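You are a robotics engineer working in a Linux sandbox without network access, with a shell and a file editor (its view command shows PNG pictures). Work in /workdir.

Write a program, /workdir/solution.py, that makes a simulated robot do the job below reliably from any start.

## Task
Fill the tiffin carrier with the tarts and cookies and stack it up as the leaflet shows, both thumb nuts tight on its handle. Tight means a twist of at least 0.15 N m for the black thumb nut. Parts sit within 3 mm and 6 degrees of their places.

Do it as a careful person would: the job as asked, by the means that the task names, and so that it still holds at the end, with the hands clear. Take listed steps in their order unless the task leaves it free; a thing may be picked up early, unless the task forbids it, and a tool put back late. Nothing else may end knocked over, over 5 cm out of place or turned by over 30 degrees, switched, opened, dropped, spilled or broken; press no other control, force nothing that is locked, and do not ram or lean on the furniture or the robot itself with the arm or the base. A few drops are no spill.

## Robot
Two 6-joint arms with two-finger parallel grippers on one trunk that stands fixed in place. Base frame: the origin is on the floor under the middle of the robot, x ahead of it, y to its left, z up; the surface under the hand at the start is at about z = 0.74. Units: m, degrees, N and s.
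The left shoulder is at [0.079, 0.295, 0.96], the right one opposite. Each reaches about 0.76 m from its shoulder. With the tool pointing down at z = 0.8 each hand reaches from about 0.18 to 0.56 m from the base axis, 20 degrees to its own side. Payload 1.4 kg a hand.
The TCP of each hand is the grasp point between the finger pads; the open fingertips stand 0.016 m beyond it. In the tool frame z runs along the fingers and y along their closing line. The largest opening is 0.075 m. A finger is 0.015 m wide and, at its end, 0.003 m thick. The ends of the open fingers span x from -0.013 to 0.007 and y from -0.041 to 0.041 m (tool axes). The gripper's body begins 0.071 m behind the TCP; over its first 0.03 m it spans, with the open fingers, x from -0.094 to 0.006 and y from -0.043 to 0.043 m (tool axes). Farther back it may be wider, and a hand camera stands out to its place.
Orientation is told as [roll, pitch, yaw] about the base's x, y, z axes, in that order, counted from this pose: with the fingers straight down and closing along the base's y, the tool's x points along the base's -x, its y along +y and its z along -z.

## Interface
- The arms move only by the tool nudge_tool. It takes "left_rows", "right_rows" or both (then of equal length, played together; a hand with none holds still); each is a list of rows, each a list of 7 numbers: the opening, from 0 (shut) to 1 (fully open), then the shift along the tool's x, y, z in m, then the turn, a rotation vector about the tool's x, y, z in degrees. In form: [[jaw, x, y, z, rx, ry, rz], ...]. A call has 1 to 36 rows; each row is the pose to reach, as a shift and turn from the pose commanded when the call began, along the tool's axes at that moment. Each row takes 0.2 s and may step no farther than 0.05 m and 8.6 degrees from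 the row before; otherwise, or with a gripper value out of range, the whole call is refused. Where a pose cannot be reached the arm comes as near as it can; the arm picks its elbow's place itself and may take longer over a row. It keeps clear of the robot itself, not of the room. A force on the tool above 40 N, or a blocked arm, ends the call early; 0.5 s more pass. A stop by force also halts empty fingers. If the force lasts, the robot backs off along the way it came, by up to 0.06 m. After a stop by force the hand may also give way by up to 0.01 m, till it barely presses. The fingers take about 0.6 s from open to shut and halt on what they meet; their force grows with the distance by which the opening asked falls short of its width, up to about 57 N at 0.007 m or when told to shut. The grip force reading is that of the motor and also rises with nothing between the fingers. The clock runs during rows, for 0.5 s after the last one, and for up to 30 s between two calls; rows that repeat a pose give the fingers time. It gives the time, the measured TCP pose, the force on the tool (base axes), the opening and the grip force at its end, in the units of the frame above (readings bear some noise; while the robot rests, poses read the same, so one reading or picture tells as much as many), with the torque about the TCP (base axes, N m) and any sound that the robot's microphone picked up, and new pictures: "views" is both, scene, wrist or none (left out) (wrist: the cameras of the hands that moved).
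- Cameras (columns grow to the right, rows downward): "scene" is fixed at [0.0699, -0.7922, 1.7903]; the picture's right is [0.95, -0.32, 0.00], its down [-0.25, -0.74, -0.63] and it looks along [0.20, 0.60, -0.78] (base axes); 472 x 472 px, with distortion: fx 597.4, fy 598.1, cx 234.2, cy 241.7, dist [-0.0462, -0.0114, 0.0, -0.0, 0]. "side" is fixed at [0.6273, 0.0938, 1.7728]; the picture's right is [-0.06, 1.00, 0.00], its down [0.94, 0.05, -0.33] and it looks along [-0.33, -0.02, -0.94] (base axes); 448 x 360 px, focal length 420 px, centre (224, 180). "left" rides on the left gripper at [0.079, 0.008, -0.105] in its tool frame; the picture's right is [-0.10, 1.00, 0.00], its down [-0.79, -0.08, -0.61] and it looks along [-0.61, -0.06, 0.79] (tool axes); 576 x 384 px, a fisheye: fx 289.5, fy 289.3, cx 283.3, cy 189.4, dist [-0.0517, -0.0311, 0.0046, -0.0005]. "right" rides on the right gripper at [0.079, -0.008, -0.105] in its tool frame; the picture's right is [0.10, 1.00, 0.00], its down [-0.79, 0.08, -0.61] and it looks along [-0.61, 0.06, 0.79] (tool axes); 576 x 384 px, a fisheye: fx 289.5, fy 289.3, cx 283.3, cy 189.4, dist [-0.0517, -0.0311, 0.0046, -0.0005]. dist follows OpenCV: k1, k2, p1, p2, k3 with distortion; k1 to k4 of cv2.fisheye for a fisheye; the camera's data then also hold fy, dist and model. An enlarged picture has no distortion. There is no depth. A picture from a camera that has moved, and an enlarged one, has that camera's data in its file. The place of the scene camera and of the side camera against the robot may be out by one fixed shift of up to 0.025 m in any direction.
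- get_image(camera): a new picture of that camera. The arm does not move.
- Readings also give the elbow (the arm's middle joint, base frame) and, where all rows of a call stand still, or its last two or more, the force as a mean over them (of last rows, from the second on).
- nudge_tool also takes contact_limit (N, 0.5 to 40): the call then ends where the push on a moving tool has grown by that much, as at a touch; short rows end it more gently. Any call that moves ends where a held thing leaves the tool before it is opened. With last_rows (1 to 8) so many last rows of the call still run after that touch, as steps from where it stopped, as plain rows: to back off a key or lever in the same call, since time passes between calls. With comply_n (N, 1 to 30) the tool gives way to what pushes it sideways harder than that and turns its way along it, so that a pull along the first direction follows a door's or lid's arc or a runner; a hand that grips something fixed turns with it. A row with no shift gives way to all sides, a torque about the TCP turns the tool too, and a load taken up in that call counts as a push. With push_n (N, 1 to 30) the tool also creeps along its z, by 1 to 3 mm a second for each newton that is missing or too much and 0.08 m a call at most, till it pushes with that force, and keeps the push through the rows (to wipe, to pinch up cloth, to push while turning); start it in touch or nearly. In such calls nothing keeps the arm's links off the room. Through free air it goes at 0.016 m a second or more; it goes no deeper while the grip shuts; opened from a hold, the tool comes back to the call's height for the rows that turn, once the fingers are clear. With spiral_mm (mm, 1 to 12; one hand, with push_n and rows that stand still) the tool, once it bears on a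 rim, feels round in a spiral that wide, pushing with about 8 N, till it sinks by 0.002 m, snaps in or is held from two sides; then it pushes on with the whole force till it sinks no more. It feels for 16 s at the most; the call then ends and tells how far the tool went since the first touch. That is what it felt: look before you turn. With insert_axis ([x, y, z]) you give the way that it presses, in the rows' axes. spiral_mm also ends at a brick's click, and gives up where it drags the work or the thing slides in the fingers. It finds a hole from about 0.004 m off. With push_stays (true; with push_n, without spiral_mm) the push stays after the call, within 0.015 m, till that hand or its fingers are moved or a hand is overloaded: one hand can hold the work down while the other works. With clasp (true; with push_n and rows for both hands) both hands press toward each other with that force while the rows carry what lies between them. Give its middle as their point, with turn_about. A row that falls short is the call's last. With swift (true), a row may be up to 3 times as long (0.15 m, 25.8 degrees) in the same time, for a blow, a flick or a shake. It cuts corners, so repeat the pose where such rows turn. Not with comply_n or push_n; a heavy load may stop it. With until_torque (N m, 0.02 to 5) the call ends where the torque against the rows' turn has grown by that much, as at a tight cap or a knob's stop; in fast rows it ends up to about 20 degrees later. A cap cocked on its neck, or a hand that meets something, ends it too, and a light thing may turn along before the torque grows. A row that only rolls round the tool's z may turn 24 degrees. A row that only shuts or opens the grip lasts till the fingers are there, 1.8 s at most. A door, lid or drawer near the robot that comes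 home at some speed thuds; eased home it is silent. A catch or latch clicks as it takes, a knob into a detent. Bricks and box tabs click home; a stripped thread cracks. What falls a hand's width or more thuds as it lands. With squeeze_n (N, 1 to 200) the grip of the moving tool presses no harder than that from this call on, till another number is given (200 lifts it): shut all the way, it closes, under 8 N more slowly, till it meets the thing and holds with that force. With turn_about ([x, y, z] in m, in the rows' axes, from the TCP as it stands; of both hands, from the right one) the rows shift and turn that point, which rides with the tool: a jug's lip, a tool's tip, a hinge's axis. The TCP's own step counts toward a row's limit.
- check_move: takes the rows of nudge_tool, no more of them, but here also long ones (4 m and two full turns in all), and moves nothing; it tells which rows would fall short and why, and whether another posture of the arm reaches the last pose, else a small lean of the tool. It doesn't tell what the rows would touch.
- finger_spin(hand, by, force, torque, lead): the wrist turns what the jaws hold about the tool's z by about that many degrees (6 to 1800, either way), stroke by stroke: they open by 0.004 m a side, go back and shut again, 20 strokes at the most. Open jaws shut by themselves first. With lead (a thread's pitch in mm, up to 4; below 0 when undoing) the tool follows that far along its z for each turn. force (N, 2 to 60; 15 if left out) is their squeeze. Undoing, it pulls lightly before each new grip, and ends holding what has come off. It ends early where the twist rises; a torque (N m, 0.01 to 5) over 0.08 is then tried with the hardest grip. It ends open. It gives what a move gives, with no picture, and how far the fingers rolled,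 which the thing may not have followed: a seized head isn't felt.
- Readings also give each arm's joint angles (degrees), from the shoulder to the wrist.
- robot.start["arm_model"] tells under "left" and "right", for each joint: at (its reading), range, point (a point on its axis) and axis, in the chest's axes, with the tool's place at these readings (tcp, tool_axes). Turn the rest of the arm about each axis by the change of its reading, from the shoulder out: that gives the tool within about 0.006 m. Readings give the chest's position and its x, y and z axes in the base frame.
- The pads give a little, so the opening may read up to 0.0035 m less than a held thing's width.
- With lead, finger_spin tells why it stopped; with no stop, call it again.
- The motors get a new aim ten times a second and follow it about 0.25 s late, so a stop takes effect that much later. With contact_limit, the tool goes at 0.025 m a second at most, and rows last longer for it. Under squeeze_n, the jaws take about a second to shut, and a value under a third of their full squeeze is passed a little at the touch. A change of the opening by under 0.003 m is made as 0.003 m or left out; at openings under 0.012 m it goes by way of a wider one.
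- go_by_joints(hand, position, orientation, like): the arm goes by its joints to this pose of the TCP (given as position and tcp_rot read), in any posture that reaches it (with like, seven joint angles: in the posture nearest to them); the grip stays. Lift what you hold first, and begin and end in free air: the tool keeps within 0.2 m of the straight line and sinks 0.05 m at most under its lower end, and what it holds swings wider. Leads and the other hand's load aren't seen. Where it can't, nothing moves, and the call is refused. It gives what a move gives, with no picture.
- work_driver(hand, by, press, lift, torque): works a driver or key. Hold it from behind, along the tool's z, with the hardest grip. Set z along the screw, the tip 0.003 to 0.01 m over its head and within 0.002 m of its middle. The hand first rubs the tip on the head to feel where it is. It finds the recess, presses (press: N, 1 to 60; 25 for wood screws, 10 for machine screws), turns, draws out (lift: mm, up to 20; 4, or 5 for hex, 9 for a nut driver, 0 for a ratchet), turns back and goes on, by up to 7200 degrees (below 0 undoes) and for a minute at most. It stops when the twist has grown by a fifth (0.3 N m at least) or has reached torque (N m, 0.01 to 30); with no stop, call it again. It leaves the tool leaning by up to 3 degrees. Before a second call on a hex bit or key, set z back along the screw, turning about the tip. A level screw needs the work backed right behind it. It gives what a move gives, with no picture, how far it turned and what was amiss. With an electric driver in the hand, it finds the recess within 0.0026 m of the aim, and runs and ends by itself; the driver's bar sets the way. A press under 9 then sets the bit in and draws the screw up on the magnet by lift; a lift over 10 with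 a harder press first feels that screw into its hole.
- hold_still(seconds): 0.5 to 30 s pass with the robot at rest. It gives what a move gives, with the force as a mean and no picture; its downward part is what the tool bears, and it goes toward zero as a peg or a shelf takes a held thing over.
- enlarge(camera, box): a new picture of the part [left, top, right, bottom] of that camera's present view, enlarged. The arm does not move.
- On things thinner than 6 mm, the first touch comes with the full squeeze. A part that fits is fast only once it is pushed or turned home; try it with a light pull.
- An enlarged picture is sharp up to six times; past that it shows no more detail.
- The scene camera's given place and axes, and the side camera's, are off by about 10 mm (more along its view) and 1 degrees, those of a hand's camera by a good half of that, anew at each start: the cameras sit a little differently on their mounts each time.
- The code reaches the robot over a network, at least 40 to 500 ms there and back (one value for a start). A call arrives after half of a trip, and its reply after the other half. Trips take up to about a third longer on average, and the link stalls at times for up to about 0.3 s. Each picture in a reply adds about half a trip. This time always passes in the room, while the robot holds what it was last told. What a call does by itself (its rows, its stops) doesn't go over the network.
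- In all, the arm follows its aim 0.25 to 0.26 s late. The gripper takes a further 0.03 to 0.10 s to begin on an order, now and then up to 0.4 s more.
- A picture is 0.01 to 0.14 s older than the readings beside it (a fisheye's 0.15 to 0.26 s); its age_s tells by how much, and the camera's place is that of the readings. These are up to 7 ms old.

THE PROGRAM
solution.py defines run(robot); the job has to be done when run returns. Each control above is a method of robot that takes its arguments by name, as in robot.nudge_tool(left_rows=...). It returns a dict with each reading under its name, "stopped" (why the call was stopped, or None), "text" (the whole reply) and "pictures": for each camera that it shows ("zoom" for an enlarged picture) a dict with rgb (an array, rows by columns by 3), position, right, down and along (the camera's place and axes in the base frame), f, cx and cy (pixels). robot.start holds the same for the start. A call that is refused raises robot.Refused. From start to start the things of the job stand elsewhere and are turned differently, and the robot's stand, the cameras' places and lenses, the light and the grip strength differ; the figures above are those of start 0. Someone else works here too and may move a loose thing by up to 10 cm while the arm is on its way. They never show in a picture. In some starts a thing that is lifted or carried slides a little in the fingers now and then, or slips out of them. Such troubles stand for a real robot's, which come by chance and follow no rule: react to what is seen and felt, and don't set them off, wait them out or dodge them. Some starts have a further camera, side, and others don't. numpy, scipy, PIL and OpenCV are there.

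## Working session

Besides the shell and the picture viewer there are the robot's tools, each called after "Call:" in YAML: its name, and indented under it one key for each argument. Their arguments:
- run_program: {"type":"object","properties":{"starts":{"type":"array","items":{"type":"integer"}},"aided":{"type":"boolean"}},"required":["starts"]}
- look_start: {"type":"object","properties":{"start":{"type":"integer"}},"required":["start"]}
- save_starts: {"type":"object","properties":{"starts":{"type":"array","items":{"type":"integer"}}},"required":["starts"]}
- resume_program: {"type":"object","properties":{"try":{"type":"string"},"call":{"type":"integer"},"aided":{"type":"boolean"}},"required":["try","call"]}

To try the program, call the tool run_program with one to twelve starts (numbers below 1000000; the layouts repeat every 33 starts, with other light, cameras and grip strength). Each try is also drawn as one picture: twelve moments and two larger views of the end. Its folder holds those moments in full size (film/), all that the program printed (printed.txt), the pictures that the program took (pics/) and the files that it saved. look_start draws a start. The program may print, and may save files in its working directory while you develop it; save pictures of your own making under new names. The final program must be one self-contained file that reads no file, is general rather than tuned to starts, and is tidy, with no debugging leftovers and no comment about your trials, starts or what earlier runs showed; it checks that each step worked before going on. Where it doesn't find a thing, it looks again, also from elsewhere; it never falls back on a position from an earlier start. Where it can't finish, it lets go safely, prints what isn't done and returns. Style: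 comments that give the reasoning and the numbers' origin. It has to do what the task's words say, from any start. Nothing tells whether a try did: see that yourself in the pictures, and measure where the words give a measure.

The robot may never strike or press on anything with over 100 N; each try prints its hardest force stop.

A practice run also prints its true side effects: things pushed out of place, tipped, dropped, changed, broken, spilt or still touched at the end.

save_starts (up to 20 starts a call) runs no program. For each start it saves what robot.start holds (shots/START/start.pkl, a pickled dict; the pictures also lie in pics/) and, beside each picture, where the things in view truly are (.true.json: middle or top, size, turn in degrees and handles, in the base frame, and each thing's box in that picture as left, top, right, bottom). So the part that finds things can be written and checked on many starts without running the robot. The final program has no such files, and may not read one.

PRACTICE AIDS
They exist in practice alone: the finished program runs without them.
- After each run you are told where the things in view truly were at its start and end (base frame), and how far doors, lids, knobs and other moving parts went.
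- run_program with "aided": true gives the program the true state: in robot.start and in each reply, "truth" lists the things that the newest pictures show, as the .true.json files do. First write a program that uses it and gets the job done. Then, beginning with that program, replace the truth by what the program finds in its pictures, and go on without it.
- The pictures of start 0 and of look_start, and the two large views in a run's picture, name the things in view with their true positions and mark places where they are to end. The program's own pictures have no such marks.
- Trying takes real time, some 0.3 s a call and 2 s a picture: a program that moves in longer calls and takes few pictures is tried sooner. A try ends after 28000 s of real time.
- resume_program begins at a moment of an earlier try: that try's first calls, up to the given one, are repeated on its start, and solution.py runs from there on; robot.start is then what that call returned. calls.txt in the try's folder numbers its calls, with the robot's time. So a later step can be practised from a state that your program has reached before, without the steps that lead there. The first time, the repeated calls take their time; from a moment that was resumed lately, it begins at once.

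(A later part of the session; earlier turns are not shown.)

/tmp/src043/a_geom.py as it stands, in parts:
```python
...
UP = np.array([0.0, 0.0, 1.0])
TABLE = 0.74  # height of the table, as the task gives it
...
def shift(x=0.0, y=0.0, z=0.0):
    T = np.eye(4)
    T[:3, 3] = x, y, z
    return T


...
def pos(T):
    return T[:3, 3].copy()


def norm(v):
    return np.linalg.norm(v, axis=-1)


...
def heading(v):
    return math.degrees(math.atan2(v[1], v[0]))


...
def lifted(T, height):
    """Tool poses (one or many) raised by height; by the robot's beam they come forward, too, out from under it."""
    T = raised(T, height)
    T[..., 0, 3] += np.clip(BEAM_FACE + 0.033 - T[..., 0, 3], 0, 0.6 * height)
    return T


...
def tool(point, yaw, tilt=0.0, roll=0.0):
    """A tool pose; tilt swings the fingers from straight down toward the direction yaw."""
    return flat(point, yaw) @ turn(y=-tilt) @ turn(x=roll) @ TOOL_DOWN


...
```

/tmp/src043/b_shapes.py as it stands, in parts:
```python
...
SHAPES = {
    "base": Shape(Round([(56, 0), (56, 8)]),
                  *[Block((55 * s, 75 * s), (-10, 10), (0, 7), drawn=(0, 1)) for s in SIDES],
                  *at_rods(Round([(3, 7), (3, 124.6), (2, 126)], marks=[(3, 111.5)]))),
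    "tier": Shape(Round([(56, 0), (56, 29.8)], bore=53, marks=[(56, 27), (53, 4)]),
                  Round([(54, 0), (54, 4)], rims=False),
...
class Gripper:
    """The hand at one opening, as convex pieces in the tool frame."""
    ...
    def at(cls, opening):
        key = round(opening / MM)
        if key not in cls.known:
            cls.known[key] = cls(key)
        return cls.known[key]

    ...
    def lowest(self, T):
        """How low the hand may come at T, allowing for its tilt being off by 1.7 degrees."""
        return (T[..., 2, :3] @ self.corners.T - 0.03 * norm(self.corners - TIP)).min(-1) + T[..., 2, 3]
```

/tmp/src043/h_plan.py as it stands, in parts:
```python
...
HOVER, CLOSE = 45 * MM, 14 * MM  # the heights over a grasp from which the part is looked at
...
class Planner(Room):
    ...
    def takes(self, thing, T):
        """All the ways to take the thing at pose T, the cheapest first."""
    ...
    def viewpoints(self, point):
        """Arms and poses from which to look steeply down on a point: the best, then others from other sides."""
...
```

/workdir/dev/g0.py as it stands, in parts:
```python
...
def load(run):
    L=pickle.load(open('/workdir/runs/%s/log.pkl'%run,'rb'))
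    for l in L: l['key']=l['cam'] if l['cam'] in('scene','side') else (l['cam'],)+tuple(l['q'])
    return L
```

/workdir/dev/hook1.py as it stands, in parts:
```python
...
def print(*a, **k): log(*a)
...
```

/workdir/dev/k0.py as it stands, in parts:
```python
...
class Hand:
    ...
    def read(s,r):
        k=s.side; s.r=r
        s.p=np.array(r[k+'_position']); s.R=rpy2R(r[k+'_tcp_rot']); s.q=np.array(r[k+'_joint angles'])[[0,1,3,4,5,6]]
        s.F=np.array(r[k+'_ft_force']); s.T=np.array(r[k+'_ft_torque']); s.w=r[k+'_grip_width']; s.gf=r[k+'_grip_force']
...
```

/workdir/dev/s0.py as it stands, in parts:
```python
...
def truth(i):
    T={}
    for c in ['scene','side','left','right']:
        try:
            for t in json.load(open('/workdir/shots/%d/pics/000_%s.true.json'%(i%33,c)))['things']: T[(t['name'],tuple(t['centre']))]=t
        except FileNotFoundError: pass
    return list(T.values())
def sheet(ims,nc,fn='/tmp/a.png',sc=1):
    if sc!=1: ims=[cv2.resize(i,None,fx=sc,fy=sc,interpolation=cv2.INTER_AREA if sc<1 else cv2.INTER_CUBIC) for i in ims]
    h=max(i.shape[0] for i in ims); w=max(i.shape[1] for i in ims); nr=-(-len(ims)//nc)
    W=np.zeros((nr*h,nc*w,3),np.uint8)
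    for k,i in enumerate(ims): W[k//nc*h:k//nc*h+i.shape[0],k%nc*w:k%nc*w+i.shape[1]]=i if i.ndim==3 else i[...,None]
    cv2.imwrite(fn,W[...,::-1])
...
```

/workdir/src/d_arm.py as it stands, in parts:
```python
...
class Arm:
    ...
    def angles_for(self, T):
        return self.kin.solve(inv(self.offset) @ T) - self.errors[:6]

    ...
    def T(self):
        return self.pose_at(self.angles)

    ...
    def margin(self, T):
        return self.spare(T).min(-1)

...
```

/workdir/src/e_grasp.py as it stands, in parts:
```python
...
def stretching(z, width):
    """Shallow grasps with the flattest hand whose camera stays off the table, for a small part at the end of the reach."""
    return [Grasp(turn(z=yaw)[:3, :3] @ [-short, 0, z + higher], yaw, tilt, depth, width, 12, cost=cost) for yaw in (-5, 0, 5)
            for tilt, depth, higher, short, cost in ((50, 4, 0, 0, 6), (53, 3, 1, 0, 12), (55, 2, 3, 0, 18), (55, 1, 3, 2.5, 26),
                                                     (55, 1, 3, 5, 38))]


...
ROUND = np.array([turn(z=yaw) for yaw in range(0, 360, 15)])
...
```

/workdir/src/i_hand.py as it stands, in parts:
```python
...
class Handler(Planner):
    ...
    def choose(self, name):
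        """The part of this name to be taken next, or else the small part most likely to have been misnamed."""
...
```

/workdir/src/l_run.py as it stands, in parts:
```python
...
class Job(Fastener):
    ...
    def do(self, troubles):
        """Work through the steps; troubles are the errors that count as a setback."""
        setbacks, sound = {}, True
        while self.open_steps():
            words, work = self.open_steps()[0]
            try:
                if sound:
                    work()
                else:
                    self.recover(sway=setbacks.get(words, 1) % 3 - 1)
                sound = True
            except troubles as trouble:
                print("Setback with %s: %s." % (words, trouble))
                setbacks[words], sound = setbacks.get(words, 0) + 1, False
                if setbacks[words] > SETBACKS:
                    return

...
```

```bash
cd /workdir; cat dev/x22.py; echo ------; cat /tmp/gr3.py; echo -----
```

```text
def run(robot):
    J = make(robot); J.first_survey(); checkpoint(J)
    def st(arm): return '%.1f/%.1f%s' % (arm.width * 1000, arm.reply[arm.side + '_grip_force'], '!' if arm.reply['stopped'] else '')
    def rows(arm, ws, jig=0.0, **k):
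        t0 = arm.reply['t']
        arm.call('nudge_tool', **{arm.side + '_rows': [[w / 75, jig * .001 * ((len(ws) - i + 1) % 2 or len(ws) == 1), 0, 0, 0, 0, jig * ((len(ws) - i + 1) % 2 or len(ws) == 1)] for i, w in enumerate(ws)]}, **k); arm.opening = ws[-1] * MM
        return st(arm) + '@%.1f' % (arm.reply['t'] - t0)
    variants = {
        'S2': lambda a, k: [rows(a, [0] * 3, squeeze_n=2)],
        'S2.5': lambda a, k: [rows(a, [0] * 3, squeeze_n=2.5)],
        'S3': lambda a, k: [rows(a, [0] * 3, squeeze_n=3)],
        'S1.6': lambda a, k: [rows(a, [0] * 3, squeeze_n=1.6)],
        'P28': lambda a, k: [rows(a, [28.3] * 3, squeeze_n=200)],
    }
    order = list(variants) * 2
    ps = [t for t in J.loose if t.kind == 'pastry' and t.doubt < .1]
    ps.sort(key=lambda t: norm(pos(t.T)[:2] - MIDDLE))
    for t in ps:
        if not order: break
        try:
            t.examined = True
            ms = J.takes(t, t.T)
            if not ms or ms[0].cost > 9: continue
            m = ms[0]; arm, g = m.arm, m.grasp; t.T = m.start
            J.go(arm, raised(t.T @ g.T, HOVER), g.opening)
            if not J.look_at_part(arm, t): continue
            arm.follow([raised(t.T @ g.T, CLOSE)], pace=.01, shake=True, rest=0)
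            if not J.look_at_part(arm, t): continue
            P = t.T @ g.T; arm.follow([P], pace=.01, shake=True, rest=0); arm.settle(P, within=1.4 * MM)
            v = order.pop(0); log('VAR', v, t.name, f1(pos(t.T) * 1000), arm.side)
            for k in range(42):
                out = variants[v](arm, k)
                if k % 14 == 6:
                    arm.follow([raised(P, .02)], pace=.01); out.append('up ' + st(arm)); arm.follow([P], pace=.005, shake=True); out.append('down ' + st(arm))
                log('RES', v, ' '.join(out))
                w = arm.width; rows(arm, [41.4 - 3 * (k % 3)] * 2)
                if w < .0226: break
            arm.follow([raised(arm.T, .045)])
        except (Failed, robot.Refused) as e:
            log('ERR', e)
def print(*a, **k): log(*a)
------
import glob,re,numpy as np,pickle
rows=pickle.load(open('/tmp/gr.pkl','rb'))
cache={}
for r in rows:
    d,n,side=r[7],r[8],r[10]
    if d not in cache:
        C=[]
        for l in open('runs/%s/calls.log'%d):
            m=re.match(r'(\d+) (\w+) rows (\d+) pos \[(.*?)\] rot \[(.*?)\] F \[(.*?)\] w (\S+) gf (\S+)',l)
            if m: C.append((int(m[1]),m[2],float(m[7]),float(m[8]),eval(m[6])))
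        cache[d]=C
    seq=[]
    for c in cache[d]:
        if c[0]>=n and c[1]==side:
            if c[2]>31 or c[2]<5: break
            seq.append(c)
    if seq and max(c[2] for c in seq)-min(c[2] for c in seq)>0.9 or seq and seq[0][2]<23:
        print(d,n,r[9][:4],'lean',r[6],'w0',r[3],'dur',r[2],' '.join('%.1f/%.1f'%c[2:4] for c in seq[:9]))
-----
```

```bash
cd /workdir; ls runs | sed 's/_start.*//' | uniq -c | tail -8; for d in runs/04[3-7]_start*; do echo "$d: $(grep -h -o 'Setback with.*' $d/log.txt | sed 's/Setback with//; s/the //g' | cut -c1-70 | head -7 | tr '\n' '|')"; done | cut -c6-420
```

```text
     10 040
      5 041
      5 042
     12 043
      1 044
      1 045
      1 046
     12 047
043_start68:  four pineapple pastries: carrier is not at its place.| four pineapple pastries: carrier is not at its place.| four pineapple pastries: carrier is not at its place.| four pineapple pastries: carrier is not at its place.| four pineapple pastries: carrier is not at its place.| four pineapple pastries: carrier is not at its place.| four pineapple pastries: left hand was stopped on its way: stopped in|
043_start69:  four pineapple pastries: carrier is not at its place.| four pineapple pastries: left hand was stopped on its way: stopped in| four pineapple pastries: hand met something over pineapple.| four pineapple pastries: hand met something over pineapple.| four pineapple pastries: pineapple slipped in fingers.| four pineapple pastries: hand met something over pineapple.| four pineapple pastries: no hand can
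043_start70: 
043_start71:  four pineapple pastries: pineapple is not at its place.|
043_start74:  putting on nuts: carrier is not at its place.|
043_start77:  four pineapple pastries: pineapple is not at its place.| four chocolate pastries: fingers did not close on chocolate.| four chocolate pastries: fingers did not close on chocolate.| four chocolate pastries: fingers did not close on chocolate.| four chocolate pastries: fingers did not close on chocolate.| four chocolate pastries: fingers did not close on chocolate.| four chocolate pastries: fingers d
043_start78:  four pineapple pastries: no hand can bring pineapple to its place.| four pineapple pastries: no pineapple is to be seen.| four pineapple pastries: no pineapple is to be seen.| four pineapple pastries: no pineapple is to be seen.| four pineapple pastries: no pineapple is to be seen.| four pineapple pastries: no pineapple is to be seen.| four pineapple pastries: no pineapple is to be seen.|
043_start83:  four pineapple pastries: carrier is not at its place.| four pineapple pastries: carrier is not at its place.| four pineapple pastries: carrier is not at its place.| four pineapple pastries: pineapple slipped in fingers.| four pineapple pastries: something lies where pineapple was to go.| four pineapple pastries: hand met something over pineapple.| four pineapple pastries: fingers did not close on p
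043_start88: 
043_start89:  four cashew pastries: cashew is not at its place.|
043_start92:  four chocolate pastries: carrier is not at its place.| four chocolate pastries: no chocolate is to be seen.| four chocolate pastries: carrier is not at its place.| four chocolate pastries: left hand was stopped on its way: stopped in| four chocolate pastries: carrier is not at its place.| four chocolate pastries: left hand was stopped on its way: stopped in| four chocolate pastries: carrier is not 
043_start98:  four cashew pastries: cashew slipped in fingers.|
044_start68: 
045_start68: 
046_start68: 
047_start101:  putting on nuts: nut would not go onto rods.|
047_start102:  four cashew pastries: carrier is not at its place.| four cashew pastries: carrier is not at its place.| four cashew pastries: carrier is not at its place.| four cashew pastries: carrier is not at its place.| four cashew pastries: cashew could not be taken.|
047_start103: 
047_start104:  putting on nuts: nut did not stay on its rod.| putting on nuts: no hand can bring nut to its place.| putting on nuts: no hand can bring nut to its place.| putting on nuts: no hand can bring nut to its place.| putting on nuts: no hand can bring nut to its place.| putting on nuts: no hand can bring nut to its place.| putting on nuts: no hand can bring nut to its place.|
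047_start107:  lid: lid is not at its place.|
047_start110:  four pineapple pastries: pineapple is not at its place.| pink tier: pink slipped in fingers.| pink tier: pink is not at its place.| pink tier: pink is not at its place.| pink tier: pink does not sit in its place.| pink tier: pink is not at its place.| pink tier: pink is not at its place.|
047_start111:  four pineapple pastries: carrier is not at its place.| four pineapple pastries: pineapple slipped in fingers.| four cashew pastries: right hand fell short of its goal.| putting on nuts: nut would not go onto rods.| putting on nuts: nut would not go onto rods.| putting on nuts: nut would not go onto rods.| putting on nuts: nut would not go onto rods.|
047_start116:  four pineapple pastries: fingers did not close on pineapple.| four pineapple pastries: pineapple is no longer in hand.| four pineapple pastries: left hand fell short of its goal.| four pineapple pastries: pineapple is no longer in hand.| four pineapple pastries: left hand fell short of its goal.| four pineapple pastries: right hand fell short of its goal.| pink tier: pink would not go onto rods.|
047_start122:  lid: lid slipped in fingers.| lid: lid slipped in fingers.|
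047_start125:  four pineapple pastries: pineapple is not at its place.| pink tier: pink slipped in fingers.| handle: handle slipped in fingers.|
047_start126:  four chocolate pastries: chocolate slipped in fingers.| four chocolate pastries: fingers did not close on chocolate.| four cashew pastries: cashew is not at its place.| four cashew pastries: no hand can bring cashew to its place.| four cashew pastries: no hand can bring cashew to its place.| four cashew pastries: no hand can bring cashew to its place.| four cashew pastries: no hand can bring cashe
047_start131:  four pineapple pastries: pineapple slipped in fingers.|grep: runs/044_start68/log.txt: No such file or directory
grep: runs/045_start68/log.txt: No such file or directory
grep: runs/046_start68/log.txt: No such file or directory
```

```bash
cd /workdir; for d in runs/047_start{110,111,122,125,126,131}; do echo "== $d"; grep -n -B4 -A0 "slipped" $d/log.txt | grep -v "in hand" | cut -c1-150; grep -i -m3 "slip\|slid" $d/printed.txt | grep -v Setback| cut -c1-200; done; ls runs/047_start110 | grep -v "^o_\|^e_\|^ck_"; tail -5 runs/047_start110/printed.txt | cut -c1-300
```

```text
== runs/047_start110
414-   574 grip 0.0 -> 1.9 F 59.0
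415-   577 fit pink 0.70 d 0.2 1.0 -0.6 -0.1 0.1 0.3
417-  [578 nudge_tool] heard: thud | stopped in row 7 (left hand): the held thing left the tool; the commanded pose is now the measured one
418:Setback with the pink tier: the pink slipped in the fingers.
--
1090-   1697 fit cashew 0.48 d 0.8 3.0 -0.0 0.0 -0.0 -0.0
1091-        vs truth -2.4 10.0 8.7 along -12.9
1092-   1698 grip 0.0 -> 21.1 F 3.9
1093-  [1699 nudge_tool] stopped in row 1 (left hand): the held thing left the tool; the commanded pose is now the measured one
1094:Setback with the four cashew pastries: the cashew slipped in the fingers.
== runs/047_start111
286-   412 fit pineapple 0.61 d -0.1 0.4 -0.1 0.1 0.0 -0.0
287-        vs truth -0.4 0.2 -0.4 along -0.2
288-   413 grip 0.0 -> 27.1 F 1.3
289-  [414 nudge_tool] stopped in row 8 (left hand): the held thing left the tool; the commanded pose is now the measured one
290:Setback with the four pineapple pastries: the pineapple slipped in the fingers.
== runs/047_start122
547-   740 fit lid 0.74 d -0.7 -0.2 3.1 0.3 -0.4 0.2
548-   743 fit lid 0.76 d -0.2 -0.4 0.3 0.3 -0.4 0.0
549-   745 grip 0.0 -> 18.7 F 56.7
550-  [746 nudge_tool] stopped in row 7 (left hand): the held thing left the tool; the commanded pose is now the measured one
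551:Setback with the lid: the lid slipped in the fingers.
--
573-   801 fit lid 0.74 d -1.3 -1.4 3.1 0.3 -0.4 0.3
574-   805 fit lid 0.76 d 0.0 0.6 0.1 0.3 -0.4 0.1
575-   807 grip 0.0 -> 18.7 F 57.4
576-  [808 nudge_tool] stopped in row 8 (left hand): the held thing left the tool; the commanded pose is now the measured one
577:Setback with the lid: the lid slipped in the fingers.
== runs/047_start125
391-   535 fit pink 0.83 d 0.6 0.8 1.6 0.3 -0.4 -0.0
392-   537 fit pink 0.82 d -0.2 0.4 -0.3 0.3 -0.3 0.0
393-   539 grip 0.0 -> 2.3 F 53.3
394-  [540 nudge_tool] stopped in row 6 (left hand): the held thing left the tool; the commanded pose is now the measured one
395:Setback with the pink tier: the pink slipped in the fingers.
--
676-   857 fit handle 0.80 d -1.0 -2.0 3.3 -0.2 -0.0 0.4
677-   859 fit handle 0.85 d -1.0 0.2 0.6 -0.3 0.1 -0.2
678-   861 grip 0.0 -> 16.3 F 53.6
679-  [862 nudge_tool] stopped in row 7 (left hand): the held thing left the tool; the commanded pose is now the measured one
680:Setback with the handle: the handle slipped in the fingers.
== runs/047_start126
229-   334 grip 0.0 -> 26.6 F 1.2
230-   336 fit chocolate 0.80 d -1.3 0.5 0.9 -1.0 -2.3 0.6
232-  [337 nudge_tool] stopped in row 5 (left hand): the held thing left the tool; the commanded pose is now the measured one
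233:Setback with the four chocolate pastries: the chocolate slipped in the fingers.
== runs/047_start131
145-   227 fit pineapple 0.69 d 0.1 1.3 -0.1 -0.4 -0.1 -0.0
146-   231 fit pineapple 0.71 d -0.1 -0.2 0.2 -0.4 -0.1 -0.0
147-   232 grip 0.0 -> 24.8 F 2.7
148-  [233 nudge_tool] stopped in row 8 (right hand): the held thing left the tool; the commanded pose is now the measured one
149:Setback with the four pineapple pastries: the pineapple slipped in the fingers.
calls.log
calls.txt
film
film.png
log.txt
pics
printed.txt
solution.py
1203 Setback with the four cashew pastries: no hand can bring the cashew to its place.
1574 Setback with the four cashew pastries: the left hand fell short of its goal.
1637 Setback with the four cashew pastries: the fingers did not close on the cashew.
1699 Setback with the four cashew pastries: the cashew slipped in the fingers.
1703 Not done: the four cashew pastries, the lid, the handle, putting on the nuts, tightening the nuts.
```

```bash
cd /workdir; cat dev/s0.py | head -40; cat dev/pics.py; cat dev/ed.py; cat build.sh; grep -n "Round\|Shape" /tmp/nutfit2.py | head; sed -n 1,30p dev/plan.py
```

```text
import pickle, sys, numpy as np, cv2, json, time
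exec(open('/workdir/dev/src_all.py').read()) if False else None
import glob
src = ''.join(open(f).read() for f in sorted(glob.glob('/workdir/src/*.py')))
exec(compile(src, 'src', 'exec'))
exec(compile(open('/workdir/dev/hook0.py').read(), 'hook0', 'exec'))
STARTS = [0,2,3,4,5,7,11,12,14,17,22,26]
def truth(i):
    T={}
    for c in ['scene','side','left','right']:
        try:
            for t in json.load(open('/workdir/shots/%d/pics/000_%s.true.json'%(i%33,c)))['things']: T[(t['name'],tuple(t['centre']))]=t
        except FileNotFoundError: pass
    return list(T.values())
def sheet(ims,nc,fn='/tmp/a.png',sc=1):
    if sc!=1: ims=[cv2.resize(i,None,fx=sc,fy=sc,interpolation=cv2.INTER_AREA if sc<1 else cv2.INTER_CUBIC) for i in ims]
    h=max(i.shape[0] for i in ims); w=max(i.shape[1] for i in ims); nr=-(-len(ims)//nc)
    W=np.zeros((nr*h,nc*w,3),np.uint8)
    for k,i in enumerate(ims): W[k//nc*h:k//nc*h+i.shape[0],k%nc*w:k%nc*w+i.shape[1]]=i if i.ndim==3 else i[...,None]
    cv2.imwrite(fn,W[...,::-1])
class Fake:
    def __init__(s, start): s.start = start
def survey_of(i, run='024'):
    return pickle.load(open('/workdir/runs/%s_start%d/survey.pkl' % (run, i), 'rb'))
def loaded(i, run='024'):
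    st, S = survey_of(i, run)
    arms=[Arm(Fake(st), s) for s in ('left','right')]
    for a in arms: a.find_mount([p for q,_,p in S if q==a.side])
    return arms, [arms[s=='right'].view_of(p,OPEN) for s,_,p in S]
def mosaic(views, h=0.0):
    P=ground(h); st=np.array([np.where(sees_well(v,P)[...,None], v.sample(v.rgb, v.project(P)).astype(np.float32), np.nan) for v in views])
    import warnings
    with warnings.catch_warnings():
        warnings.simplefilter('ignore'); return np.ascontiguousarray(np.nan_to_num(np.nanmedian(st,0)).astype(np.uint8))
def aligned(i, run='024'):
    arms,views=loaded(i, run)
    set_errors(arms,views,np.concatenate([e/ERROR_SPREAD for e,m in pickle.load(open('/tmp/cal%d.pkl'%i,'rb'))]))
    for a in arms: find_table_tint(a,views)
    return arms,views
def close_of(i, run='025'):
exec(open('/workdir/dev/s0.py').read())
import os,re
_P={}
def pic(run,n):
    if run not in _P:
        d='/workdir/runs/%s/'%run
        fs=sorted([f for f in os.listdir(d+'pics') if f.endswith('.png') and not f.startswith('000')],key=lambda f:int(f.split('_')[0]))
        ns=[int(l.split()[0]) for l in open(d+'calls.txt') if l[:1].isdigit() and l.split()[3] in('enlarge','get_image')]
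        _P[run]=dict(zip(ns,[d+'pics/'+f for f in fs]))
    f=_P[run][n]; p=json.load(open(f[:-3]+'json')); p['rgb']=cv2.imread(f)[...,::-1].copy(); return p
def picview(run,n):
    p=pic(run,n); return View(p,reported_camera(p))
def sub(fn, a, b, n=1):
    fn='/workdir/'+fn; s=open(fn).read(); assert s.count(a)>=1, (fn,a); assert n==0 or s.count(a)==1, ('many',fn,a); open(fn,'w').write(s.replace(a,b))
def between(fn, a, b, new):
    fn='/workdir/'+fn; s=open(fn).read(); i=s.index(a); j=s.index(b,i) if b else len(s); open(fn,'w').write(s[:i]+new+s[j:])
#!/bin/bash
# build.sh [dev files...]: solution.py = src/*.py + the given development files
cd /workdir; cat src/*.py "$@" > solution.py; python -c "import ast;ast.parse(open('/workdir/solution.py').read())"
5:    return Shape(Round([(8,0),(8,hc+.5)]),Round([(rt,hc),(r,hc+c1),(r,H-c2),(rt,H)],bore=hole))
# offline run of the whole plan with perfect senses: python dev/plan.py layouts...
exec(open('/workdir/dev/r0.py').read())
import os
CK = {int(p.split('start')[1].split('/')[0]): p.split('/')[-2] for p in glob.glob('/workdir/runs/03[578]_start*/ck_0030.pkl')}
CK[18] = '037_start18'
def data_of(i):
    if i in CK: return start_of(i), pics_of(CK[i])[:14]
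    st, S = survey_of(i); return st, [(s, p) for s, _, p in S]
def surveyed(i):
    fn = '/tmp/J%d.pkl' % i
    if os.path.exists(fn): return pickle.load(open(fn, 'rb'))
    st, P = data_of(i)
    J = Job(Fake(st)); J.tour = lambda sway: [(J.arms[s == 'right'], p) for s, p in P]
    J.first_survey(); del J.tour
    for a in J.arms: a.robot = None
    for k, c in list(globals().items()):
        if isinstance(c, type) and c.__module__ in ('__main__', 'builtins', 'x') and k in vars(_mod) and k != 'Fake':
            try: c.__module__ = 'sol'
            except TypeError: pass
    pickle.dump(J, open(fn, 'wb')); return J
OUT = []
def stub():
    def follow(a, path, *p, **k):
        a.angles = a.angles_for(path[-1])
        if a.margin(np.array(path)).min() < -3: OUT.append('[margin %.0f]' % a.margin(np.array(path)).min())
        if a.load: a.load.T = a.T @ a.held
        return True
    Arm.follow = follow; Arm.settle = lambda *a, **k: None; Arm.look = lambda *a, **k: None; Arm.play_poses = lambda *a, **k: True
    def grip(a, o, **k): a.opening = o; a.width = o or CUR['w']
    Arm.grip = grip
```

```bash
cd /workdir; grep -n "stock\|pick\|Setback\|=====\|stopped" runs/047_start126/log.txt | tail -42 | cut -c1-260 | head -34; ls runs/047_start126/ck* | tail -8
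```

```text
541: 828 pick cashew at 442.0 -224.0 740.0 lean 0 right cost 6.6 yaw -3 tilt 20 -> 399.8 103.6 814.5 lean 1 yaw 37 tilt 20
544:Setback with the four cashew pastries: the cashew is not at its place.
545:===== recover [] 837
546: stock 424.0 125.0 85.0 lid 576.0 328.0 740.0 0.00; handle 412.0 224.0 740.0 0.00; nut 644.0 88.0 740.0 0.01; nut 314.0 188.0 740.0 0.03; cashew 710.0 14.0 740.0 0.04; cashew 372.0 -204.0 740.0 0.05; cashew 320.0 -230.0 740.0 0.05; cashew 660.0 606.0 740.0
547:===== review [] 879
556:===== put_in ['cashew'] 888
557:Setback with the four cashew pastries: no hand can bring the cashew to its place.
558:===== recover [] 888
559: stock 424.0 126.0 82.5 lid 578.0 328.0 740.0 0.00; handle 412.0 224.0 740.0 0.00; nut 646.0 88.0 740.0 0.02; nut 314.0 188.0 740.0 0.04; cashew 374.0 -208.0 740.0 0.04; cashew 710.0 14.0 740.0 0.04; cashew 320.0 -230.0 740.0 0.06; cashew 660.0 608.0 740.0
560:===== review [] 929
569:===== put_in ['cashew'] 938
570:Setback with the four cashew pastries: no hand can bring the cashew to its place.
571:===== recover [] 938
572: stock 424.1 125.1 85.0 lid 576.0 328.0 740.0 0.00; handle 594.0 -444.0 740.0 0.00; nut 644.0 86.0 740.0 0.01; nut 312.0 188.0 740.0 0.02; cashew 372.0 -208.0 740.0 0.07; cashew 320.0 -230.0 740.0 0.07; cashew 708.0 12.0 740.0 0.05; cashew 662.0 612.0 740.
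573:===== review [] 972
582:===== put_in ['cashew'] 981
583:Setback with the four cashew pastries: no hand can bring the cashew to its place.
584:===== recover [] 981
585: stock 424.0 126.0 87.5 lid 576.0 328.0 740.0 0.00; handle 412.0 224.0 740.0 0.00; nut 644.0 86.0 740.0 0.01; nut 312.0 188.0 740.0 0.03; cashew 320.0 -230.0 740.0 0.05; cashew 372.0 -204.0 740.0 0.04; cashew 710.0 14.0 740.0 0.03; cashew 660.0 608.0 740.0
586:===== review [] 1022
595:===== put_in ['cashew'] 1031
596:Setback with the four cashew pastries: no hand can bring the cashew to its place.
597:===== recover [] 1031
598: stock 424.0 126.0 85.0 lid 578.0 328.0 740.0 0.00; handle 412.0 226.0 740.0 0.00; nut 646.0 88.0 740.0 0.02; nut 314.0 190.0 740.0 0.03; cashew 374.0 -208.0 740.0 0.04; cashew 712.0 14.0 740.0 0.05; cashew 320.0 -230.0 740.0 0.06; cashew 660.0 608.0 740.0
599:===== review [] 1071
608:===== put_in ['cashew'] 1080
609: 1080 pick cashew at 374.0 -208.0 740.0 lean 0 right cost 6.2 yaw 27 tilt 20 -> 397.8 105.2 813.4 lean 0 yaw 37 tilt 20
611: 1085 pick cashew at 371.8 -204.4 743.4 lean 1 right cost 5.9 yaw 26 tilt 21 -> 397.8 105.2 813.4 lean 0 yaw 37 tilt 20
640:===== put_in ['cashew'] 1120
641:Setback with the four cashew pastries: no hand can bring the cashew to its place.
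642:===== recover [] 1120
643: stock 424.0 126.0 85.0 lid 576.0 328.0 740.0 0.00; nut 644.0 88.0 740.0 0.01; nut 312.0 188.0 740.0 0.02; cashew 320.0 -230.0 740.0 0.06; cashew 706.0 12.0 740.0 0.04; cashew 658.0 600.0 740.0 0.75; chocolate 806.0 -438.0 740.0 0.40; handle 412.0 226.0 74
644:===== review [] 1156
655:===== put_in ['cashew'] 1165
runs/047_start126/ck_1071.pkl
runs/047_start126/ck_1080.pkl
runs/047_start126/ck_1120.pkl
runs/047_start126/ck_1156.pkl
runs/047_start126/ck_1165.pkl
runs/047_start126/ck_1179.pkl
runs/047_start126/ck_1220.pkl
runs/047_start126/ck_1229.pkl
```

```bash
cd /workdir; cat dev/r0.py | head -30; grep -m1 stock runs/047_start126/log.txt | tr ';' '\n' | grep cashew; python - <<'E'
exec(open('/workdir/dev/s0.py').read())
for t in truth(27):
    if 'cashew' in t['name'] or 'base' in t['name']: print(t['name'], t['centre'])
E
```

```text
exec(open('/workdir/dev/s0.py').read())
def pics_of(run):
    out=[]
    for f in sorted(glob.glob('/workdir/runs/%s/pics/*.json'%run)):
        b=f.split('/')[-1]
        if b.startswith('000') or not b.endswith(('left.json','right.json')): continue
        if len(out)>=14: break
        p=json.load(open(f)); p['rgb']=cv2.imread(f[:-4]+'png')[...,::-1].copy(); out.append((b[4:-5],p))
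    return out
def start_of(i): return pickle.load(open('/workdir/shots/%d/start.pkl'%i,'rb'))
 cashew 635.2 8.7 740.0 0.03
 cashew 708.3 12.4 740.0 0.03
 cashew 320.8 -230.1 740.0 0.04
 cashew 442.6 -224.2 740.0 0.04
 cashew 614.0 656.0 740.0 0.37
tiffin carrier base [0.531, 0.14, 0.803]
cashew cookie [0.442, -0.222, 0.751]
cashew cookie [0.632, 0.009, 0.751]
cashew cookie [0.705, 0.014, 0.751]
cashew cookie [0.322, -0.228, 0.751]
```

```bash
cd /workdir; cat > dev/ck.py <<'E'
exec(open('/workdir/dev/pics.py').read())
import types
_mod = types.ModuleType('sol'); sys.modules['sol'] = _mod
for _k, _c in list(globals().items()):
    if isinstance(_c, type): setattr(_mod, _k, _c)
def ck(run, n):
    J = pickle.load(open('/workdir/runs/%s/ck_%04d.pkl' % (run, n), 'rb'))[0]
    for t in J.loose:
        if t.small: t.shape = SHAPES[t.kind]
    return J
def f1(x): return ' '.join('%.1f' % v for v in np.ravel(x))
E
cat > /tmp/t1.py <<'E'
exec(open('/workdir/dev/ck.py').read())
J=ck('047_start126',888)
t=[t for t in J.loose if t.name=='cashew' and t.T[0,3]>.7 and t.doubt<.2][0]
for arm in J.arms:
    print(arm.side,'errors',f1(arm.errors[:6]),f1(arm.errors[6:]*1000),'links',arm.kin.links,'lim',arm.kin.limits.tolist(), 'mount',f1(pos(arm.mount)*1000))
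    for g in stretching(13.4,29.4)[5:10]:
        P=t.T@ROUND@g.T; H=lifted(P,HOVER); m=np.minimum(arm.margin(P),arm.margin(H)); i=m.argmax()
        print(g.cost,f1(arm.angles_for(P[i])),'|',f1(arm.angles_for(H[i])),'low',(Gripper.at(g.opening).lowest(P[i])-TABLE)*1000)
E
OMP_NUM_THREADS=1 python /tmp/t1.py
```

```text
left errors 0.4 0.1 -0.4 -4.1 -0.4 1.8 0.2 -3.3 1.0 links (0.264023046240999, 0.25222509220479644, 0.07398304705338522) lim [[-148.0, 173.0], [-88.0, 118.0], [20.0, 175.0], [-88.0, 88.0], [2.0, 178.0], [-118.0, 118.0]] mount 71.2 8.5 -100.3
6 27.7 90.9 14.1 32.9 111.5 17.1 | 27.7 86.3 14.1 37.6 111.5 17.1 low 5.3178865223851846
12 28.0 91.7 14.1 29.2 112.8 16.2 | 28.0 86.9 14.1 33.9 112.8 16.2 low 3.9928318931807816
18 28.3 92.1 14.1 26.8 113.6 15.6 | 28.3 87.3 14.1 31.6 113.6 15.6 low 0.6641622421793558
26 28.4 92.0 14.1 26.9 113.7 15.7 | 28.4 87.2 14.1 31.7 113.7 15.7 low 1.2377386785303868
38 28.5 92.0 14.1 26.9 113.8 15.8 | 28.5 87.2 14.1 31.7 113.8 15.8 low 1.2377386785303868
right errors -0.1 0.5 0.0 -1.6 0.1 -0.8 -0.6 3.8 3.5 links (0.26398592689681877, 0.25219902852109605, 0.07396863000850074) lim [[-148.0, 173.0], [-88.0, 118.0], [20.0, 175.0], [-88.0, 88.0], [2.0, 178.0], [-118.0, 118.0]] mount 72.8 -2.4 -91.2
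6 29.7 90.9 13.7 30.4 112.2 20.9 | 29.7 86.3 13.7 35.0 112.2 20.9 low 5.3178865223851846
12 30.1 91.7 13.7 26.7 113.5 20.0 | 30.1 87.0 13.7 31.4 113.5 20.0 low 3.9928318931807816
18 30.4 92.1 13.7 24.3 114.3 19.3 | 30.4 87.3 13.7 29.0 114.3 19.3 low 0.6641622421793558
26 30.6 92.1 13.7 24.4 114.4 19.4 | 30.6 87.3 13.7 29.2 114.4 19.4 low 1.2377386785303868
38 30.7 92.1 13.7 24.4 114.5 19.5 | 30.7 87.3 13.7 29.2 114.5 19.5 low 1.2377386785303868
```

```bash
cd /workdir; cat > /tmp/t1.py <<'E'
exec(open('/workdir/dev/ck.py').read())
J=ck('047_start126',888)
t=[t for t in J.loose if t.name=='cashew' and t.T[0,3]>.7 and t.doubt<.2][0]
print(pos(t.T))
for arm in J.arms:
    w=arm.kin.waist; print(arm.side,w,arm.kin.shoulder,arm.kin.wrist,'dist seen',norm((pos(t.T)-w)[:2]),'true',norm(np.array([.705,.014])-w[:2]))
    h=heading(pos(t.T)-w); u=np.array([math.cos(math.radians(h)),math.sin(math.radians(h)),0])
    for tilt in (45,50,55,60,65,70):
        r=[]
        for el in (14.5,17,20,25):
            ds=np.arange(.6,.76,.0005); P=np.array([tool([*(w+u*d)[:2],TABLE+.0155],h,tilt)@shift(z=-.016) for d in ds])
            r.append(ds[arm.angles_for(P)[:,2]>el].max()*1000)
        print(tilt,f1(r))
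for i in range(33):
    far=[(round(min(norm(np.array(t['centre'][:2])-a.kin.waist[:2]) for a in J.arms)*1000),t['name'][:5]) for t in truth(i) if any(k in t['name'] for k in ('tart','cookie'))]
    m=max(far)
    if m[0]>650: print(i,m,end='; ')
E
OMP_NUM_THREADS=1 python /tmp/t1.py
```

```text
[0.71 0.01 0.74]
left [0.06 0.3  0.92] (0.020008489862620868+0.96j) [-0.04 -0.   -0.17] dist seen 0.7099952464629607 true 0.7054220367978306
45 669.0 668.5 668.0 666.5
50 686.5 686.5 686.0 684.5
55 703.0 702.5 702.0 700.5
60 717.0 717.0 716.5 714.5
65 729.0 729.0 728.5 726.5
70 738.5 738.5 738.0 736.5
right [ 0.06 -0.3   0.92] (0.020002490348089486+0.96j) [-0.04 -0.   -0.17] dist seen 0.7216462083320336 true 0.7171473000716101
45 680.5 680.5 680.0 678.0
50 698.5 698.5 697.5 696.0
55 714.5 714.5 713.5 712.0
60 728.5 728.5 728.0 726.0
65 740.5 740.0 739.5 738.0
70 749.5 749.5 749.0 747.0
3 (672, 'baked'); 4 (667, 'baked'); 8 (682, 'baked'); 9 (655, 'baked'); 10 (675, 'baked'); 12 (663, 'baked'); 17 (679, 'baked'); 27 (705, 'cashe'); 
```

```bash
cd /workdir; tail -12 runs/047_start131/log.txt | cut -c1-220; ls runs/047_start131/ck* | tail -2; ls runs/047_start131/e_* | tail -2; tail -3 runs/047_start131/calls.txt | cut -c1-200
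```

```text
   505 fit base 0.75 d -0.0 -0.3 -0.1 0.2 -0.1 -0.0
   505 fit chocolate 0.77 d -0.0 -0.1 0.1 -0.3 -0.4 0.3
        vs truth -0.0 -1.6 -1.0 along 1.3
      in hand -0.5 0.0 0.2 0.3 0.1 -0.0
      SET chocolate -22.5 -21.9 43.3 yaw -32 tilt 20
   506 grip 35.4 -> 35.0 F 0.0
   508 fit base 0.76 d 0.1 0.1 -0.2 0.2 -0.0 0.0
   508 fit chocolate 0.79 d -1.3 0.4 -0.0 -0.0 -0.1 0.0
        vs truth -0.9 -0.9 -0.3 along 0.1
      AFTER -21.9 -21.0 42.0
===== put_in ['chocolate'] 508
 508 pick chocolate at 186.0 -54.0 740.0 lean 0 right cost 21.5 yaw 0 tilt 0 -> 408.4 -10.2 785.0 lean 0 yaw 0 tilt 0
runs/047_start131/ck_0478.pkl
runs/047_start131/ck_0508.pkl
runs/047_start131/e_0443_0.pkl
runs/047_start131/e_0482_0.pkl
510 1038.0 s nudge_tool
511 1041.6 s nudge_tool
512 1041.7 s enlarge
```

```bash
cd /workdir; cat > /tmp/t1.py <<'E'
exec(open('/workdir/dev/ck.py').read())
J=ck('047_start131',508)
t=J.choose('chocolate'); print(pos(t.T))
for m in J.takes(t,t.T)[:8]:
    P=m.start@m.grasp.T
    print(m.arm.side,'%.1f'%m.cost,'yaw',heading(np.cross(P[:3,1],UP)),'z',f1(P[:3,2]*10),'eye',f1(pos(lifted(P,HOVER)@m.arm.mount)*1000),'|',f1(pos(P@m.arm.mount)*1000))
for k,(a,p) in zip(range(3),J.viewpoints(t.middle)): print(a.side,f1(pos(p@a.mount)*1000))
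p=pic('047_start131',512); print(p['position']); sheet([p['rgb']],1)
E
OMP_NUM_THREADS=1 python /tmp/t1.py; grep -h "pick.* at 1[5-9][0-9]\.[0-9] " runs/04[37]*/log.txt | cut -c1-150 | head
```

```text
[ 0.19 -0.05  0.74]
right 3.5 yaw 29.999999999999996 z -3.0 -1.7 -9.4 eye 165.5 -75.6 931.8 | 159.6 -75.6 886.8
left 5.0 yaw -42.24803631254137 z -3.4 1.4 -9.3 eye 182.2 -7.0 934.2 | 176.8 -7.0 889.2
right 5.1 yaw -42.24803631254137 z -3.4 1.4 -9.3 eye 175.0 -22.8 931.4 | 169.5 -22.8 886.4
right 6.3 yaw 12.248036312541352 z -3.6 0.5 -9.3 eye 163.6 -83.4 930.0 | 158.4 -83.4 885.0
left 6.7 yaw -30.00000000000003 z -3.0 1.7 -9.4 eye 163.5 -25.4 936.7 | 157.6 -25.4 891.7
right 7.6 yaw 0.0 z -4.2 0.0 -9.1 eye 168.7 -59.5 934.6 | 165.0 -59.5 889.6
left 7.7 yaw 0.0 z -4.2 0.0 -9.1 eye 163.9 -43.4 939.9 | 160.2 -43.4 894.9
left 7.7 yaw -2.7519636874586464 z -3.4 1.4 -9.3 eye 152.7 -59.8 937.0 | 147.2 -59.8 892.0
right 169.6 -69.8 916.4
left 166.9 -30.8 920.4
right 191.6 -87.3 995.6
[0.1087, -0.0796, 0.9119]
 636 pick chocolate at 196.7 -239.1 740.0 lean 0 right cost 14.1 yaw -44 tilt -10 -> 486.4 -14.9 785.2 lean 0 yaw 131 tilt -10
 640 pick chocolate at 193.9 -238.7 744.5 lean 2 right cost 14.6 yaw -30 tilt -20 -> 486.4 -14.9 785.2 lean 0 yaw 144 tilt -20
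 596 pick chocolate at 185.6 -55.0 740.0 lean 0 right cost 15.9 yaw 30 tilt -20 -> 415.6 -14.9 786.6 lean 1 yaw -30 tilt -20
 600 pick chocolate at 183.6 -52.6 744.7 lean 1 right cost 10.2 yaw 12 tilt -20 -> 292.0 15.9 740.0 lean 0 yaw 117 tilt -20
 778 pick cashew at 193.3 -176.7 740.0 lean 0 right cost 11.2 yaw 29 tilt -10 -> 415.5 -15.0 816.4 lean 0 yaw -31 tilt -10
 783 pick cashew at 192.5 -175.1 744.4 lean 1 right cost 11.0 yaw 33 tilt -10 -> 415.5 -15.0 816.4 lean 0 yaw -31 tilt -10
 508 pick chocolate at 186.0 -54.0 740.0 lean 0 right cost 21.5 yaw 0 tilt 0 -> 408.4 -10.2 785.0 lean 0 yaw 0 tilt 0
```

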